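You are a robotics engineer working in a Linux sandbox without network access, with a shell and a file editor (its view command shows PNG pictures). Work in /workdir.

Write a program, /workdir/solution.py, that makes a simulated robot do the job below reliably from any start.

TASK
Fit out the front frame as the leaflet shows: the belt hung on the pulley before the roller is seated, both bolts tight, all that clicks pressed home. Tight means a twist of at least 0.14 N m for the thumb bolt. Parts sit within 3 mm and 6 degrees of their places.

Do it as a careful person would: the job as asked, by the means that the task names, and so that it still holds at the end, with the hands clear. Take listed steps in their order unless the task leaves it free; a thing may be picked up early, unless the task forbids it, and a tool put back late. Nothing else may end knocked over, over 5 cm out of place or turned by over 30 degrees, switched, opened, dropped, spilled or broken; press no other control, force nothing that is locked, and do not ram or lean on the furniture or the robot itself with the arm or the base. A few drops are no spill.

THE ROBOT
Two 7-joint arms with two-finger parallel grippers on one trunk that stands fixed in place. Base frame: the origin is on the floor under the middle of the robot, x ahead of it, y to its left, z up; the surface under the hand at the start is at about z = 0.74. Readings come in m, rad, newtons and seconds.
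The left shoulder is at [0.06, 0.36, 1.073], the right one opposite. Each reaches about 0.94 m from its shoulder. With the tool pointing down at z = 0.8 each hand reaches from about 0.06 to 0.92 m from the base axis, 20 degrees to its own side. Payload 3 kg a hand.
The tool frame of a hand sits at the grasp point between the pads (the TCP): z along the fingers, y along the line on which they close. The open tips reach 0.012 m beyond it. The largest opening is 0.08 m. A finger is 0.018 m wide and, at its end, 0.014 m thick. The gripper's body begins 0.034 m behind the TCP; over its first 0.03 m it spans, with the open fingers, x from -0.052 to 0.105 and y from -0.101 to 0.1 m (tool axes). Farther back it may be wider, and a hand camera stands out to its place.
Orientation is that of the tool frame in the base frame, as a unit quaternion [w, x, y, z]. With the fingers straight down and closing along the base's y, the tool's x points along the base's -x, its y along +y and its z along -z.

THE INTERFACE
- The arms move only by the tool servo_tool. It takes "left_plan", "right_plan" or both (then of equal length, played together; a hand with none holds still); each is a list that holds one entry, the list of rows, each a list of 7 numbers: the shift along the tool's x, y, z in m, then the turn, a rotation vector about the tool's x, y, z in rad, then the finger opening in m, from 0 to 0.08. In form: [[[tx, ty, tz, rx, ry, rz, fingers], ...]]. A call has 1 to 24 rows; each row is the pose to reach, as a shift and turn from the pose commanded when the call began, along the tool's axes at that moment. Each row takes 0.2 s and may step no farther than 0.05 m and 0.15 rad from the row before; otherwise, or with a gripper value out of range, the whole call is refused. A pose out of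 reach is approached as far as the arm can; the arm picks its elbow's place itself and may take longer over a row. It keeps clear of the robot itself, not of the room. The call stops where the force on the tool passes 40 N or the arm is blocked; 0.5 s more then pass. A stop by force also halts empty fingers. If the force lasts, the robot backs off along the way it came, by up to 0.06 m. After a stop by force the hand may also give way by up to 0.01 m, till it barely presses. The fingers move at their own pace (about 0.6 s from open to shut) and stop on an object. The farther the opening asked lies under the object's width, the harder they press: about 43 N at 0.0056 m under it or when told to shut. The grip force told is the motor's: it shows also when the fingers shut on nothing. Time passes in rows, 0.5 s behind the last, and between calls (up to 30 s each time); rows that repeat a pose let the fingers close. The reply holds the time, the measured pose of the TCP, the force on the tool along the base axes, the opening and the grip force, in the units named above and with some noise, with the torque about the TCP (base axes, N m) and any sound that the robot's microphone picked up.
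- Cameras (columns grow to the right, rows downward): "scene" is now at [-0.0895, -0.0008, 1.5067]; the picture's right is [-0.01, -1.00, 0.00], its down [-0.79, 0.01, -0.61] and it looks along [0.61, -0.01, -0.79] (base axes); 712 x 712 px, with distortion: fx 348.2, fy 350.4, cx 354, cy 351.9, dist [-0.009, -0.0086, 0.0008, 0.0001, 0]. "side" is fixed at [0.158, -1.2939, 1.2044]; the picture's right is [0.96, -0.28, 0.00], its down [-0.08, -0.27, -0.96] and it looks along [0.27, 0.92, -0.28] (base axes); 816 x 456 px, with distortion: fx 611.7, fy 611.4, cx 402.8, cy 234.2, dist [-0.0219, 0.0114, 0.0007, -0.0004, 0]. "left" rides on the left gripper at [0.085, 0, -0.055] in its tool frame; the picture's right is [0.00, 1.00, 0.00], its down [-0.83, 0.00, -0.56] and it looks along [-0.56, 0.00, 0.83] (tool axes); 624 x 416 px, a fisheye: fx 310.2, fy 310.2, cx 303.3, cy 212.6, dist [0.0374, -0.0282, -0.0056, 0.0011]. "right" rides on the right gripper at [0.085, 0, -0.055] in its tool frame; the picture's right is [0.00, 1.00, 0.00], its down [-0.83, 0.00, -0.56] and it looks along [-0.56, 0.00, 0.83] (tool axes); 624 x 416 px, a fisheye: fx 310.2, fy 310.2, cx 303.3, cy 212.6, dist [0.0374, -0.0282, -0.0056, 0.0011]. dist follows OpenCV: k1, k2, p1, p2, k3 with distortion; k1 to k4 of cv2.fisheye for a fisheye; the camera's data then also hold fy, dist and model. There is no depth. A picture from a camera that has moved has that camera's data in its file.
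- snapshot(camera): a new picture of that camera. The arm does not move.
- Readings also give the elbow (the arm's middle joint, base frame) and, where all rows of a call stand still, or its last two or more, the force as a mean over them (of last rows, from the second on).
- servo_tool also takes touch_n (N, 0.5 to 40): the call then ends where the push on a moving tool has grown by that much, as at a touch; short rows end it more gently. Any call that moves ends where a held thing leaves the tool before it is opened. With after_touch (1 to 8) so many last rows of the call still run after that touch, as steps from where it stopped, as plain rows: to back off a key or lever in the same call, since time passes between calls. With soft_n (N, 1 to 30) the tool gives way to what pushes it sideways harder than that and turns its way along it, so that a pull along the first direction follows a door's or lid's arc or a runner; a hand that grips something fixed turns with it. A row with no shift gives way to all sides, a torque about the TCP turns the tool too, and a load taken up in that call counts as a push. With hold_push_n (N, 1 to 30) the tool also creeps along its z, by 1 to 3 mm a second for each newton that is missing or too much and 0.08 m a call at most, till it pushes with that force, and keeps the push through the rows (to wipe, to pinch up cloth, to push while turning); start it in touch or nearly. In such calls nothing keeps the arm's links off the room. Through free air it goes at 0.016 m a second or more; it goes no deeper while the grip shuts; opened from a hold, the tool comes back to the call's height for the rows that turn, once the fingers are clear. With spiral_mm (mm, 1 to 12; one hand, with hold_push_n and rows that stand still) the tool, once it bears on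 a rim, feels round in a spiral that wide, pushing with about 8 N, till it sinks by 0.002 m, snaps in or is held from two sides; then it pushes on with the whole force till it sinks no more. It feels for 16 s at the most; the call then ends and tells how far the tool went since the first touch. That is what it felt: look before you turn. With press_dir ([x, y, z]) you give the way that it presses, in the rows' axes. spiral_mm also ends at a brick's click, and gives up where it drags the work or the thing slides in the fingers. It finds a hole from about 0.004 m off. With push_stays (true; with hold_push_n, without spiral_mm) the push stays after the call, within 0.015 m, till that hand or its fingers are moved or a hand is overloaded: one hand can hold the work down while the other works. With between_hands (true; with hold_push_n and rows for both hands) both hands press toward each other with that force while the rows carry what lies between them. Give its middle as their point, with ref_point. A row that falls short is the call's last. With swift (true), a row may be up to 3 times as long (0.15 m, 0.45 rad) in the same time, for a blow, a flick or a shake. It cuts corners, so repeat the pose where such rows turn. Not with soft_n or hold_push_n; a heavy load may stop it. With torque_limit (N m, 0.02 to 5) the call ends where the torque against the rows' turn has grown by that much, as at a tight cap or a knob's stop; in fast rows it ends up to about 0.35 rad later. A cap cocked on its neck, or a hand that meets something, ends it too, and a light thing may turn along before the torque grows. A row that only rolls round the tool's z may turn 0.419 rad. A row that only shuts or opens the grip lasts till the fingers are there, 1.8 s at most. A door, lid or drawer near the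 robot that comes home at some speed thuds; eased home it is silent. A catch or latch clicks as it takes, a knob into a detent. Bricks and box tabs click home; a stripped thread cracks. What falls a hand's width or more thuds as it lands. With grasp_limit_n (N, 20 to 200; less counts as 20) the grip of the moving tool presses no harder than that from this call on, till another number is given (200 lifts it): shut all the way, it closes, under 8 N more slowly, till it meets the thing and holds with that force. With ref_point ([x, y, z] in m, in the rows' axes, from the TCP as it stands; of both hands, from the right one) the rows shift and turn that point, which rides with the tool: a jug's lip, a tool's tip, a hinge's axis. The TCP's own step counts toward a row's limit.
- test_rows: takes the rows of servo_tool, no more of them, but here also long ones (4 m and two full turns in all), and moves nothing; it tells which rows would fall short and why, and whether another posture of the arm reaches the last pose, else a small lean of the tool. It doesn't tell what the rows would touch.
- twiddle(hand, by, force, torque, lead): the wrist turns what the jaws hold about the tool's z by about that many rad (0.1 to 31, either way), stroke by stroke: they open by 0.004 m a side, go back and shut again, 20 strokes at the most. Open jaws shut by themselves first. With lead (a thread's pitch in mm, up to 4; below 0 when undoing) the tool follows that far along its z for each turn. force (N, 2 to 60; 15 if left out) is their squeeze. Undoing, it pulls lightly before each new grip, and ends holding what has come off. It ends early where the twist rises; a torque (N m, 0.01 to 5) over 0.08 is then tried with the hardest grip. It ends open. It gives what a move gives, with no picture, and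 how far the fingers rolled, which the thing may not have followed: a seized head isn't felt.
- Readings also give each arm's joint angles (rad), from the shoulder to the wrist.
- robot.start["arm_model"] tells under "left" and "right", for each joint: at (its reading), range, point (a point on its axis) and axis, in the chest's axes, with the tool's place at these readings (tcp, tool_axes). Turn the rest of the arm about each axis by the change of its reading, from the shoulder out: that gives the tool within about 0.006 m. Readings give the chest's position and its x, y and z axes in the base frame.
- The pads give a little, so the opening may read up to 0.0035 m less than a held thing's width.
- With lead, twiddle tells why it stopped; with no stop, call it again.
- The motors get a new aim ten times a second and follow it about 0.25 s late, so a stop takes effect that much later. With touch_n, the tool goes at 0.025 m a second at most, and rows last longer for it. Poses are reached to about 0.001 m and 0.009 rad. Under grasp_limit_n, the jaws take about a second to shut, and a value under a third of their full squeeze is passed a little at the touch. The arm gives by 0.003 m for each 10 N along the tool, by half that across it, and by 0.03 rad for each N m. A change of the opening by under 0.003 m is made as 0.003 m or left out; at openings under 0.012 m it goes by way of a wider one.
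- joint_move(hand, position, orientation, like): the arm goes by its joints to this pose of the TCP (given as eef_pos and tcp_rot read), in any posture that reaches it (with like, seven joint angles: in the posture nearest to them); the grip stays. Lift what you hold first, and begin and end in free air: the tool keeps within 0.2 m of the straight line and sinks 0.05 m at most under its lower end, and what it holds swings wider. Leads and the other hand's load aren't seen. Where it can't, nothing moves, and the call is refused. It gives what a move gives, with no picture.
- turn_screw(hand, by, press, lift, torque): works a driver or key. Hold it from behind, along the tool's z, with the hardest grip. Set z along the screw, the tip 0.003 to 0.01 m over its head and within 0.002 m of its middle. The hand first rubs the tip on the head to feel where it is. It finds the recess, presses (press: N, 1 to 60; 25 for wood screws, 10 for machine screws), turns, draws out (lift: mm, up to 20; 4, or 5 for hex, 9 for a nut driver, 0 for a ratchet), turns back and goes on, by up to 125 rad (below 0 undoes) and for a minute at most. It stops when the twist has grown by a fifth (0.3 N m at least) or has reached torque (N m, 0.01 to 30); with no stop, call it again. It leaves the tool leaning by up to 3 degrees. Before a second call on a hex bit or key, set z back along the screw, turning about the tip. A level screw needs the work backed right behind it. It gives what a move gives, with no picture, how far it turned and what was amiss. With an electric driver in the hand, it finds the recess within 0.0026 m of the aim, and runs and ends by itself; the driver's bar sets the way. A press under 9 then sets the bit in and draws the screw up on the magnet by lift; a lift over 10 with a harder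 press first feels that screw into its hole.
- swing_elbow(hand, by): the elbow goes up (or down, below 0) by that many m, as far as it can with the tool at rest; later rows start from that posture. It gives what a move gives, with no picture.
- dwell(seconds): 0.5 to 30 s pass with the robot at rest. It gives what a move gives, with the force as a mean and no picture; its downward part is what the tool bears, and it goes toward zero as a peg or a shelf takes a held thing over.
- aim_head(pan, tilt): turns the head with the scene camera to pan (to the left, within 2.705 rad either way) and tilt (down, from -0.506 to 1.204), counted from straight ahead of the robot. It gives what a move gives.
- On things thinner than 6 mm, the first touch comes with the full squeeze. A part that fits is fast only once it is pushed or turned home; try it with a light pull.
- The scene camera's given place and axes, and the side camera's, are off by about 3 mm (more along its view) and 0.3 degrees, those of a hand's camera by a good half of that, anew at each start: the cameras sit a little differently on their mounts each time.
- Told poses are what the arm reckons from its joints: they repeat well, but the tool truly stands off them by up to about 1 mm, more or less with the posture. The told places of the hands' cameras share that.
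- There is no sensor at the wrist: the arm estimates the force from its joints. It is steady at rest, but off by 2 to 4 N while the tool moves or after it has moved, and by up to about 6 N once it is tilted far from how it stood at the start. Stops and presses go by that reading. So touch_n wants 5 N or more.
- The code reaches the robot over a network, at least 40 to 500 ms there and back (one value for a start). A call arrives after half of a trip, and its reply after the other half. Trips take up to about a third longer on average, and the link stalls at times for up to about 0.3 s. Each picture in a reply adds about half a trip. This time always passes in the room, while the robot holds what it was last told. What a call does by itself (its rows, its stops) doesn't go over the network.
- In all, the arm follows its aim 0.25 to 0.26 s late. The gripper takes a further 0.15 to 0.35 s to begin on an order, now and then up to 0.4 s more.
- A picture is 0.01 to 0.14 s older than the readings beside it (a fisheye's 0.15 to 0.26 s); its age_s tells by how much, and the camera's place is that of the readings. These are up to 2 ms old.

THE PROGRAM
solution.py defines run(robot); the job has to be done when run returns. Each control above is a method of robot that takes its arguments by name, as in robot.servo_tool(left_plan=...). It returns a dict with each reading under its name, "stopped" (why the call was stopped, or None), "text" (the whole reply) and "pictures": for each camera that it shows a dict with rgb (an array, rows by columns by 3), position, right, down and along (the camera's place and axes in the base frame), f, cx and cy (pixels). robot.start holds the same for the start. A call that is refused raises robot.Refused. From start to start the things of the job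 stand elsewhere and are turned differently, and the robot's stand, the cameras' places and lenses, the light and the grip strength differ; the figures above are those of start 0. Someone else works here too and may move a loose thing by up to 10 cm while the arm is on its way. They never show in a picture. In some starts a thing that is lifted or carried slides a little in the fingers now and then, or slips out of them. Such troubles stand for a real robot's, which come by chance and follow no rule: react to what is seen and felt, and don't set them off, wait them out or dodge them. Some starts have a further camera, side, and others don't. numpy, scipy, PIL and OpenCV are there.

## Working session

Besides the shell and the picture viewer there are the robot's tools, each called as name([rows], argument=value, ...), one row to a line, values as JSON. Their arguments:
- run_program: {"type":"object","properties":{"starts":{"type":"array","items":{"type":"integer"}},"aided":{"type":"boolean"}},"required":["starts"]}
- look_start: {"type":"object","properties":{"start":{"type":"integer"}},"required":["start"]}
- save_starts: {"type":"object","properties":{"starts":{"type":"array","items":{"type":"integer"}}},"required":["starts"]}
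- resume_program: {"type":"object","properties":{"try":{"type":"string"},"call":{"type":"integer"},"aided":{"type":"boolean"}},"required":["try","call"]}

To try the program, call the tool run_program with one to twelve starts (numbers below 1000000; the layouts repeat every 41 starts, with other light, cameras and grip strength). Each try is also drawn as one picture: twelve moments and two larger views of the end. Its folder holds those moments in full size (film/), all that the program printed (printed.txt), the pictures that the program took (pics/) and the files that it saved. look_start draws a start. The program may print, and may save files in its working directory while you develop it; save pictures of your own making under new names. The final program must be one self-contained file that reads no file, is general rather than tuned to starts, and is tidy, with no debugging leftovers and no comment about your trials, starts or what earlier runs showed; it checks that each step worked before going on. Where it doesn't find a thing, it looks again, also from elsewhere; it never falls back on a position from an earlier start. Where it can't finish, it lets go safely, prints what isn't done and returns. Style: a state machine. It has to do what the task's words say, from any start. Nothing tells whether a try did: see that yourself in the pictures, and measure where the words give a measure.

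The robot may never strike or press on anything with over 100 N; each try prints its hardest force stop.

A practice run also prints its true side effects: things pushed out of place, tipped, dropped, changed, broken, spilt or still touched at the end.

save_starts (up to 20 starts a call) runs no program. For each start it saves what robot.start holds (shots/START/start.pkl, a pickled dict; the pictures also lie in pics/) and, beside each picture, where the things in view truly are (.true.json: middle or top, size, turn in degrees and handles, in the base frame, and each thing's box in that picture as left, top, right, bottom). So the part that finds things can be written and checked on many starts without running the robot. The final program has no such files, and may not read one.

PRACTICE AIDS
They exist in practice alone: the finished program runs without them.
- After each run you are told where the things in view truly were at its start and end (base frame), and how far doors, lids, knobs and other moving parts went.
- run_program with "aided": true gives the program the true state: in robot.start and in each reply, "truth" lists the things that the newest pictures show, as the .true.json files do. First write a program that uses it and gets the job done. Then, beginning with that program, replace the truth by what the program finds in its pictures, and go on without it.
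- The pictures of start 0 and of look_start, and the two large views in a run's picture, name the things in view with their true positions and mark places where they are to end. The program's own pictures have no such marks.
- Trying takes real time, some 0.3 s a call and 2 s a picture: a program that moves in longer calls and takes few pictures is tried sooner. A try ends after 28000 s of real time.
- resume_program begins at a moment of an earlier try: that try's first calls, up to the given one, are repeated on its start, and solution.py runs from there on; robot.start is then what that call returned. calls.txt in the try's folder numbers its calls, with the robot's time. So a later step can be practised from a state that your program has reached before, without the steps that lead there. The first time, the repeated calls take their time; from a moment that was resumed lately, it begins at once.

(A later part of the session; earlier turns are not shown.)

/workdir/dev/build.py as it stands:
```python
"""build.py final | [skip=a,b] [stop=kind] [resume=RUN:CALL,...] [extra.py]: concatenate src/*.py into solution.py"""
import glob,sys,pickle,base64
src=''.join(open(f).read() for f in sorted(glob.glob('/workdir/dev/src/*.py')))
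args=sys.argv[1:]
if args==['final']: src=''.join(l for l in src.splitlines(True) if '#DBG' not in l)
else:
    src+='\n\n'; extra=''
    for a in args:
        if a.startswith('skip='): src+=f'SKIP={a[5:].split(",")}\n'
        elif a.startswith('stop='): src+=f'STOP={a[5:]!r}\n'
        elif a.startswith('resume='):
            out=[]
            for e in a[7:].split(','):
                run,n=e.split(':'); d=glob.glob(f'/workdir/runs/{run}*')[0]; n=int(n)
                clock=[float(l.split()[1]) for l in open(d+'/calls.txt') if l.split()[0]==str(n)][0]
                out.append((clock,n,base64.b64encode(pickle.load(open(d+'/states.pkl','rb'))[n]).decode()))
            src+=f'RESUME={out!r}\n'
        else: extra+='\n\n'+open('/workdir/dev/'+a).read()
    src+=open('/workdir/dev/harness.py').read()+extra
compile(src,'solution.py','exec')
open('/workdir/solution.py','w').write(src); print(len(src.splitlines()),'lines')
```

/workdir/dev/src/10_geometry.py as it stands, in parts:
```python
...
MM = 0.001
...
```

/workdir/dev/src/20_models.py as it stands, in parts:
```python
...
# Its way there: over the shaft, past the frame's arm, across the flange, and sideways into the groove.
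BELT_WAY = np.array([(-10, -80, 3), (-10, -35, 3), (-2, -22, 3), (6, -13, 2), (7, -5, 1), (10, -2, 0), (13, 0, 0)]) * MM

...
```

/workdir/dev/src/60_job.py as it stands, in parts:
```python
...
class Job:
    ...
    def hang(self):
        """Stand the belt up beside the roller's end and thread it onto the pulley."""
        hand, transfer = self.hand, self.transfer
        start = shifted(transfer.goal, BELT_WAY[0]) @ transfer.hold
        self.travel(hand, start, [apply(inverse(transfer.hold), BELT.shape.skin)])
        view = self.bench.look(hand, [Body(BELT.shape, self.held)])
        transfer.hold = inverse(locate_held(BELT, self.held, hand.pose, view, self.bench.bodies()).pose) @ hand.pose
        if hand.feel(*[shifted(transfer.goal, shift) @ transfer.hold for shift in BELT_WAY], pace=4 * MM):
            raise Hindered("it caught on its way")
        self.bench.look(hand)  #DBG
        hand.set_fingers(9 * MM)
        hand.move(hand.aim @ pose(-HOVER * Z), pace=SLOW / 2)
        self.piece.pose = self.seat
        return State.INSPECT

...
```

```bash
cd /workdir/dev; cat harness.py lg.sh lib.py exp5.py; ls /workdir/runs
```

```text
# ---- development harness (never part of the final file)
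import time as _time, pickle as _pickle, base64 as _b64, zlib as _zlib, traceback as _tb, builtins as _bi
_LOG=None; _N=[0]; _JOB=[None]; RESUME=globals().get('RESUME'); SKIP=globals().get('SKIP',()); STOP=globals().get('STOP')
def p6(T): return np.round(np.r_[T[:3,3]/MM,rotvec(T)/DEG],1).tolist()
def note(*a):
    if _LOG: _LOG.write(' '.join(f'{x:.2f}' if isinstance(x,(float,np.floating)) else str(x) for x in a)+'\n'); _LOG.flush()
def print(*a): note('PRINT',*a); _bi.print(f'[{_N[0]}]',*[str(x)[:150] for x in a])
_KNOWN=('clock','left_','right_','chest','head pan','left joints','right joints','stops so far','truth')
class _Robot:
    def __init__(s,r): s.r=r; s.start=r.start; s.Refused=r.Refused
    def __getattr__(s,n):
        def f(**k):
            try: r=getattr(s.r,n)(**k)
            except s.r.Refused as e: note('   REFUSED',n,e); raise
            _N[0]+=1; job=_JOB[0]
            side='left' if 'left_plan' in k else 'right' if 'right_plan' in k else k.get('hand',k.get('camera'))
            h=[h for h in job.hands if h.name==side]; line=f'   #{_N[0]} {n} {side} '+' '.join(f'{a}={len(v[0]) if "plan" in a else v}' for a,v in k.items() if a not in('camera','hand','press_dir')).replace(f'{side}_plan=','rows=')
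            if h and side+'_eef_pos' in r and n!='test_rows':
                line+=f' t={r["clock"]:.0f} p={np.round(apply(h[0].base,r[side+"_eef_pos"])/MM,1).tolist()} F={np.round(r[side+"_wrist_force"]).astype(int).tolist()} w={r[side+"_width"]/MM:.1f} g={r[side+"_finger_force"]:.0f}'
            extra=[l for l in r['text'].split('\n') if l and not l.startswith(_KNOWN)] if n!='snapshot' else []
            extra=' | '.join(extra).replace('the force on the tool changed by as much as was asked','TOUCH').replace("; the commanded pose now lies on the row's line, as far along as the tool got",'')
            note(line,extra[:400])
            if n=='snapshot' and r.get('truth') and job.steps and _CUR[0] not in('SEARCH','ORIENT'):
                for t in r['truth']:
                    if t['name'].split()[-1] in (job.kind.name.split()[-1],)+(('belt','roller') if job.kind in (BELT,ROLLER) else ()):
                        note('      TRUE',t['name'],np.round((np.array(t['centre'])-_ORG[0])/MM,1).tolist(),'yaw',t['yaw'],'tilt',t['tilt'],t['foot_top_z'])
            return r
        return f
_ORG=[np.array([.5,-.015,.74])]
_CONST={id(v):k for k,v in list(globals().items()) if isinstance(v,(Kind,Shape,Paint))}
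_CLS={c.__name__:c for c in list(globals().values()) if isinstance(c,type) and c.__module__==Job.__module__ and not issubclass(c,Enum)}
def _dump(o,memo):
    if id(o) in _CONST: return ('const',_CONST[id(o)])
    if isinstance(o,_Robot): return ('robot',)
    if isinstance(o,State): return ('state',o.name)
    if o is _JOB[0].readings: return ('readings',)
    if type(o).__name__ in _CLS:
        if id(o) in memo: return ('ref',id(o))
        memo.add(id(o)); d=dict(vars(o))
        if isinstance(o,View): d={k:v for k,v in d.items() if k not in('rgb','shades','painted','grain')}
        return ('obj',id(o),type(o).__name__,{k:_dump(v,memo) for k,v in d.items()})
    if isinstance(o,(list,tuple)): return ('seq',isinstance(o,tuple),[_dump(v,memo) for v in o])
    return ('raw',o)
def _load(d,memo,robot,rd):
    t=d[0]
    if t=='const': return globals()[d[1]]
    if t=='robot': return robot
    if t=='state': return State[d[1]]
    if t=='readings': return rd
    if t=='ref': return memo[d[1]]
    if t=='seq': return (tuple if d[1] else list)(_load(v,memo,robot,rd) for v in d[2])
    if t=='obj':
        o=memo[d[1]]=Job(robot) if d[2]=='Job' else Bench() if d[2]=='Bench' else object.__new__(_CLS[d[2]])
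        for k,v in d[3].items():
            if k not in('boxes','top'): o.__dict__[k]=_load(v,memo,robot,rd)
        return o
    return d[1]
_STATES={}; _LOOKS={}; _look0=Bench.look
def _look(self,hand,held=()):
    v=_look0(self,hand,held); job=_JOB[0]
    _LOOKS[_N[0]]=_zlib.compress(_pickle.dumps((v.pose,hand.name,{k:x for k,x in job.readings.items() if k not in('pictures','text')},_dump(job,set()),_CUR[0],_ORG[0])))
    d=p6(v.dbg[1])
    if max(map(abs,d[:3]))>2 or v.frame_score<.5: note('  registered',d,'score',v.frame_score,'points',v.dbg[3])
    return v
Bench.look=_look; _CUR=[None]
class _Stop(BaseException): pass
def mark(job,state):
    if state is State.CHOOSE:
        while job.steps and job.steps[0][0].name.split()[-1] in SKIP: job.steps=job.steps[1:]
        if not job.steps or job.steps[0][0].name.split()[-1]==STOP: raise _Stop
    tf=job.transfer; _CUR[0]=state.name
    note(f'== {state.name} {job.kind.name if job.steps else ""} after #{_N[0]} try {job.attempts} cpu {_time.process_time():.0f} wall {_time.time()-_T0[0]:.0f}',
         *(('|',tf.hand.name,'cost',float(tf.cost),'piece',p6(tf.piece.pose),'hold',p6(tf.hold@DOWN),'open',tf.pick.opening/MM,'way',len(tf.pick.way),'aside' if tf.aside else '') if state is State.APPROACH else ()))
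    _STATES.setdefault(_N[0],_zlib.compress(_pickle.dumps((state.name,_dump(job,set()),_ORG[0]))))
_T0=[0]
def run(robot):
    global _LOG
    _LOG=open('log.txt','w'); _T0[0]=_time.time(); robot=_Robot(robot); state=State.ORIENT
    if RESUME:
        n,blob=min(RESUME,key=lambda e:abs(e[0]-robot.start['clock']))[1:]
        name,d,_ORG[0]=_pickle.loads(_zlib.decompress(_b64.b64decode(blob))); _N[0]=n; state=State[name]
        job=_load(d,{},robot,dict(robot.start))
    else:
        job=Job(robot)
        for t in robot.start.get('truth') or ():
            if 'roller' in t['name']: _ORG[0]=np.array([t['centre'][0]+.187,t['centre'][1],.74])
    _JOB[0]=job
    try:
        if 'experiment' in globals(): experiment(job,state)
        else: job.run(state)
    except _Stop: print('stopped as set')
    except Exception: note(_tb.format_exc()); _bi.print(_tb.format_exc()[-700:])
    _pickle.dump(_LOOKS,open('looks.pkl','wb')); _pickle.dump(_STATES,open('states.pkl','wb')); _bi.print('calls',_N[0],'clock',job.readings['clock'],'wall',round(_time.time()-_T0[0]),'cpu',round(_time.process_time()))
#!/bin/bash
# lg.sh RUN [from] [to]: brief log;  with range: full log of those calls
f=$(ls -d /workdir/runs/$1* | head -1)/log.txt
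if [ -z "$2" ]; then grep -E "APPROACH|held|hover|inspect|top |high |heard|PRINT|review|REFUSED|short|limit|left the|Error" $f | sed 's/servo_tool //; s/stopped in row//; s/ after / /; s/cpu [0-9]* wall [0-9]* //; s/, /,/g; s/-0\.0\b/0/g; s/\.0\b//g' | cut -c1-170 | awk '/^  (high|top|hover|inspect)/{printf "%s;",$0;next}{printf "\n%s",$0}'; echo
else awk -v a=$2 -v b=$3 '{if(match($0,/^   #[0-9]+/)) n=substr($0,5,RLENGTH-4)+0; if(n>=a&&n<=b) print}' $f | sed 's/servo_tool //; s/stopped in row//; s/, /,/g; s/cpu [0-9]* wall [0-9]*//' | cut -c1-${4:-230}; fi
import glob,json,time,pickle,geo,sys
from geo import save,tile
for _f in sorted(glob.glob('/workdir/dev/src/*.py')): exec(compile(open(_f).read(),_f,'exec'))
np.set_printoptions(precision=2,suppress=True,linewidth=170)
def loadview(f):
    v=View(geo.load(f)); v.name=f; return v
def note(*a): print(*[f"{x:.2f}" if isinstance(x,(float,np.floating)) else x for x in a])
def mark(*a): pass
def p6(T): return np.round(np.r_[T[:3,3]/MM,rotvec(T)/DEG],2)
def overlay(v,bodies,k=1,crop=None,gain=1.0,size=None,mask=True,others=()):
    im=v.rgb*gain
    if mask: im=im*(0.6+0.4*v.usable[...,None])+(1-v.usable[...,None])*np.array([40,0,40])
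    im=cv2.resize((255*np.clip(im/255,0,1)**0.8).astype(np.uint8),None,fx=k,fy=k,interpolation=cv2.INTER_CUBIC)
    for b in bodies:
        sp=2**round(np.log2(v.pixel_size(b.centre if crop is None else np.array(crop))*6/k/MM))*MM
        P=apply(b.pose,b.shape.outline(apply(b.back,v.eye),sp)[0]); P=P[~hidden(v.eye,P,[o for o in bodies if o is not b],0.0001)]
        for u in v.project(P):
            cv2.circle(im,tuple(np.round(((u+.5)*k-.5)*16).astype(int).tolist()),9,(255,255,0),-1,cv2.LINE_AA,4)
    if crop is not None:
        u=np.clip((v.project(np.array(crop))*k).astype(int),0,np.array(im.shape[1::-1])); w,h=size or (400,400)
        im=np.pad(im,((h,h),(w,w),(0,0)))[u[1]+h//2:u[1]+h//2+h,u[0]+w//2:u[0]+w//2+w]
    return im[::-1,::-1].copy() if v.fisheye else im.copy()
def shot_truth(s):
    T={}
    for f in glob.glob(f'/workdir/shots/{s%41}/pics/*.true.json'):
        j=json.load(open(f)); j=j if isinstance(j,list) else j['things']
        for t in j: T[(t['name'],round(t['centre'][1],3))]=t
    T=list(T.values()); r=[t for t in T if 'roller' in t['name']][0]['centre']
    return np.array([r[0]+.187,r[1],.74]),T
def survey_views(run):
    lf,out=pickle.load(open(f'/workdir/runs/{run}/survey.pkl','rb'))
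    bench=Bench(); bench.fixtures+=[Body(ROLLER.shape,ROLLER.stands[0]),Body(LEAFLET_STAND,lf)]
    views=[]
    for f,(n,vp,hp) in zip(geo.pics(run,'[lr]*')[2:],out):
        v=loadview(f); v.pose=vp; v.blind(gripper(80)[0].solids,hp)
        table = FLOOR[::2, ::2].reshape(-1, 3) * (1, 1, 0) + 2 * MM * Z
        v.balance(table[v.shows(table, bench.bodies())]); views.append(v)
    sv=loadview(geo.pics(run,'scene')[-1]); Camera(find_frame(sv),spread_of((7,7,1),(.08,.08,.8)),spread_of((3,3,5),.3)).register(sv,bench.bodies()[1:])
    oth=bench.bodies()[:-1]; t=time.time()
    a=nudge(LEAFLET,find_leaflet(sv),[sv],oth,42*MM,12*DEG); t1=time.time(); b=nudge(LEAFLET,a,views[:4]+[sv],oth,15*MM,3*DEG)
    print('leaflet',p6(a),p6(b),t1-t,time.time()-t1); bench.fixtures[-1]=Body(LEAFLET_STAND,b)
    return bench,views
def truth_err(s,kind,T):
    o,tr=shot_truth(s); c=[t for t in tr if kind.name.split()[-1] == t['name'].split()[-1]]
    if not c: return None
    t=min(c,key=lambda t:np.linalg.norm((np.array(t['centre'])-o-T[:3,3])[:2]))
    return np.round(np.r_[(T[:3,3]-np.array(t['centre'])+o)[:2]/MM, 0 if kind.ways_round==0 else (rotvec(T)[2]/DEG-t['yaw']-90+90)%180-90],1)
LENS=pose([.085,0,-.055])@pose(turn=-np.arcsin(.559)*Y)@pose(turn=np.pi/2*Z)
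def old_survey(run):
    import os
    fn=f'/tmp/old_{run}.pkl'; bench=Bench(); bench.fixtures+=[Body(ROLLER.shape,ROLLER.stands[0])]
    known=pickle.load(open(fn,'rb')) if os.path.exists(fn) else {}
    views=[]
    for h in ('left','right'):
        cam=Camera(pose([.5,-.015,.74]),spread_of((3,3,1),(.08,.08,.3)),spread_of((1.5,1.5,3),.2))
        for f in geo.pics(run,h)[1:]:
            v=loadview(f); v.blind(gripper(80)[0].solids,v.told@inverse(LENS@cam.mount))
            if f in known: v.pose=known[f]
            else: cam.register(v,bench.bodies()[1:]); known[f]=v.pose
            table = FLOOR[::2, ::2].reshape(-1, 3) * (1, 1, 0) + 2 * MM * Z
            v.balance(table[v.shows(table, bench.bodies())]); views.append(v)
    pickle.dump(known,open(fn,'wb'))
    return bench,views
def crops(body,views,others,n=6,size=300,lines=True,gain=1.2):
    vs=sorted([v for v in views if v.shows(apply(body.pose,body.shape.skin[::9]),others).mean()>.7],key=lambda v:v.pixel_size(body.centre))[:n]
    return [overlay(v,[body] if lines else [],min(8,size*v.pixel_size(body.centre)/body.shape.radius/2.5),body.centre,gain,(size,size)) for v in vs]
def topmap(bodies,c,half=.13,res=.001,extra=()):
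    st=ticks(half,res)[::-1]; P=grid(st,st,0)+np.r_[c[:2],0]; eye=np.r_[c[:2],20.]
    d=np.min([b.hit(eye,unit(P-eye)) for b in bodies],0); h=(20-d*np.abs(unit(P-eye)[:,2])).reshape(len(st),-1)
    im=cv2.applyColorMap(np.clip(h/.1*255+30,0,255).astype(np.uint8),cv2.COLORMAP_VIRIDIS)[...,::-1].copy()
    for pts,col in extra:
        for p in pts: cv2.circle(im,(round((c[1]+half-p[1])/res),round((c[0]+half-p[0])/res)),0,col,-1)
    return im

import zlib,os,functools
_h=open('/workdir/dev/harness.py').read()
exec(_h[_h.index('_CONST='):_h.index('_STATES=')])
class _Robot: start={}; Refused=KeyError
def rundir(run): return sorted(glob.glob(f'/workdir/runs/{run}*'),key=len)[0]
def picture_of(run,n):
    d=rundir(run); snaps=[int(l.split()[0]) for l in open(d+'/calls.txt') if 'snapshot' in l]
    fs=sorted([f for f in glob.glob(d+'/pics/*.png') if not os.path.basename(f).startswith('000_')],key=lambda f:int(os.path.basename(f).split('_')[0]))
    return fs[snaps.index(n)-len(snaps)]
@functools.cache
def looks(run): return pickle.load(open(rundir(run)+'/looks.pkl','rb'))
def look_list(run): return [(n,pickle.loads(zlib.decompress(b))[4]) for n,b in looks(run).items()]
def job_at(run,n):
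    st=pickle.load(open(rundir(run)+'/states.pkl','rb')); name,d,org=pickle.loads(zlib.decompress(st[max(k for k in st if k<=n)]))
    rd={}; job=_load(d,{},_Robot(),rd)
    for h in job.hands:
        x,y,z,w=Rotation.from_matrix(h.told_aim[:3,:3]).as_quat(); rd.update({h.name+'_eef_pos':h.told_aim[:3,3],h.name+'_tcp_rot':[w,x,y,z],h.name+'_width':h.opening})
    return job
def moment(run,n):
    vp,name,rd,d,state,org=pickle.loads(zlib.decompress(looks(run)[n])); job=_load(d,{},_Robot(),rd); job.state=state; job.org=org
    h=[h for h in job.hands if h.name==name][0]; v=loadview(picture_of(run,n)); v.pose=vp; v.blind(gripper(round(h.width/MM))[0].solids,h.pose)
    table = FLOOR[::2, ::2].reshape(-1, 3) * (1, 1, 0) + 2 * MM * Z
    v.balance(table[v.shows(table, job.bench.bodies())]); v.hand=h
    return job,v
def true_pose(job,kind,near):
    c=[t for t in job.readings.get('truth') or () if t['name'].split()[-1]==kind.name.split()[-1]]
    if c:
        t=min(c,key=lambda t:np.linalg.norm(np.array(t['centre'])-job.org-near[:3,3])); return (np.array(t['centre'])-job.org),t['yaw'],t['tilt']
def experiment(job,state):
    hand,tf=job.hand,job.transfer; _CUR[0]='X'
    job.travel(hand, shifted(tf.goal, BELT_WAY[0]) @ tf.hold, [apply(inverse(tf.hold), BELT.shape.skin)])
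    for d in [(-10,-35,3),(-6,-29,3),(-2,-22,3),(3,-22,3),(6,-17,2),(6,-13,2),(7,-9,1),(7,-5,1),(10,-2,0),(13,0,0)]:
        t=hand.feel(shifted(tf.goal,np.array(d)*MM)@tf.hold,pace=2*MM); note(d,t,job.readings['right_wrist_torque'])
        if t or d[1] in(-22,-13,0): job.bench.look(hand)
    hand.set_fingers(9 * MM); job.bench.look(hand)
    hand.move(hand.aim @ pose(-HOVER * Z), pace=SLOW / 2); job.bench.look(hand)
003_start0
004_start1
005_start42
006_start1
007_start1
008_start1
009_start1
010_start18
010_start2
010_start3
010_start4
011_start1
011_start4
012_start1
012_start18
012_start4
013_start18
```

View /workdir/start0/pics/000_scene.png

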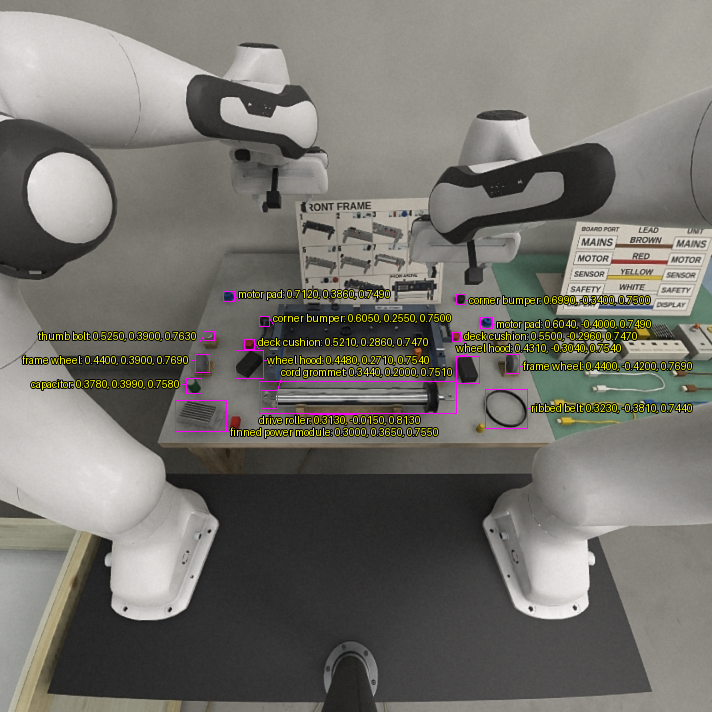

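```bash
cd /workdir/dev; python - <<'E'
import re
p='src/20_models.py'; s=open(p).read()
s=s.replace("BELT_WAY = np.array([(-10, -80, 3), (-10, -35, 3), (-2, -22, 3), (6, -13, 2), (7, -5, 1), (10, -2, 0), (13, 0, 0)]) * MM",
"BELT_WAY = np.array([(-10, -80, 3), (-10, -35, 3), (-2, -22, 3), (3, -22, 3), (6, -17, 2), (7, -4, 1), (10, -1, 0),\n                     (13, 1, 0)]) * MM")
open(p,'w').write(s)
p='src/60_job.py'; s=open(p).read()
s=s.replace("for shift in BELT_WAY], pace=4 * MM)","for shift in BELT_WAY], pace=3 * MM)")
open(p,'w').write(s)
E
python build.py resume=012_start18:92
```

```text
1772 lines
```

resume_program(try="012_start18", call=92, aided=true)

```text
start 18: the program ran to its end; ended at 783 s after 113 calls; force stops 1, the hardest at 40 N; side effects: none; picture: runs/014_start18/film.png
truly, at the start (base frame, m): drive roller middle [0.513, -0.015, 0.813], turned -90.0 degrees; ribbed belt middle [0.532, -0.412, 0.744], turned -90.0 degrees; frame wheel middle [0.64, 0.39, 0.769], turned -90.0 degrees; motor pad middle [0.901, 0.394, 0.749], turned -86.0 degrees; frame wheel middle [0.64, -0.42, 0.769], turned -90.0 degrees; motor pad middle [0.856, -0.36, 0.749], turned -57.0 degrees; finned power module middle [0.506, 0.372, 0.755], turned -92.0 degrees; capacitor middle [0.57, 0.409, 0.758], turned -90.0 degrees; cord grommet middle [0.488, 0.185, 0.751], turned 23.0 degrees; wheel hood middle [0.662, 0.279, 0.754], turned -134.0 degrees; deck cushion middle [0.734, 0.292, 0.747], turned -90.0 degrees; corner bumper middle [0.914, 0.227, 0.75], turned -127.0 degrees; thumb bolt middle [0.725, 0.39, 0.763], turned -90.0 degrees; wheel hood middle [0.66, -0.31, 0.754], turned -80.0 degrees; deck cushion middle [0.67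, -0.363, 0.747], turned -90.0 degrees; corner bumper middle [0.795, -0.292, 0.75], turned -83.0 degrees
truly, at the end (base frame, m): drive roller middle [0.64, -0.01, 0.816], turned -90.0 degrees; ribbed belt middle [0.64, -0.175, 0.8], turned 179.0 degrees; frame wheel middle [0.64, 0.39, 0.769], turned -90.0 degrees; motor pad middle [0.901, 0.394, 0.749], turned -86.0 degrees; frame wheel middle [0.64, -0.42, 0.769], turned -90.0 degrees; motor pad middle [0.856, -0.36, 0.749], turned -57.0 degrees; finned power module middle [0.506, 0.372, 0.755], turned -92.0 degrees; capacitor middle [0.57, 0.409, 0.758], turned -90.0 degrees; cord grommet middle [0.488, 0.185, 0.751], turned 23.0 degrees; wheel hood middle [0.74, 0.226, 0.804], turned -90.0 degrees; deck cushion middle [0.598, 0.195, 0.817], turned -120.0 degrees; corner bumper middle [0.8, 0.183, 0.82], turned -111.0 degrees; thumb bolt middle [0.637, 0.203, 0.83], turned -83.0 degrees; wheel hood middle [0.74, -0.256, 0.804], turned 90.0 degrees; deck cushion middle [0.598, -0.225, 0.817], turned -150.0 degrees; corner bumper middle [0.8, -0.213, 0.82], turned -79.0 degrees
[202] cushion, insert: stopped in row 15 (right hand): the force on the tool passed its limit at 40 N (the readings are from after the stop); the commanded 
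[203] cushion, recover: stopped in row 6 (right hand): the held thing left the tool; the commanded pose is now the measured one
[205] Not done: ['power module', 'capacitor', 'motor pad', 'motor pad', 'cord grommet', 'switch', 'wheel', 'wheel', 'cushion']
calls 205 clock 782.9 wall 400 cpu 16
```

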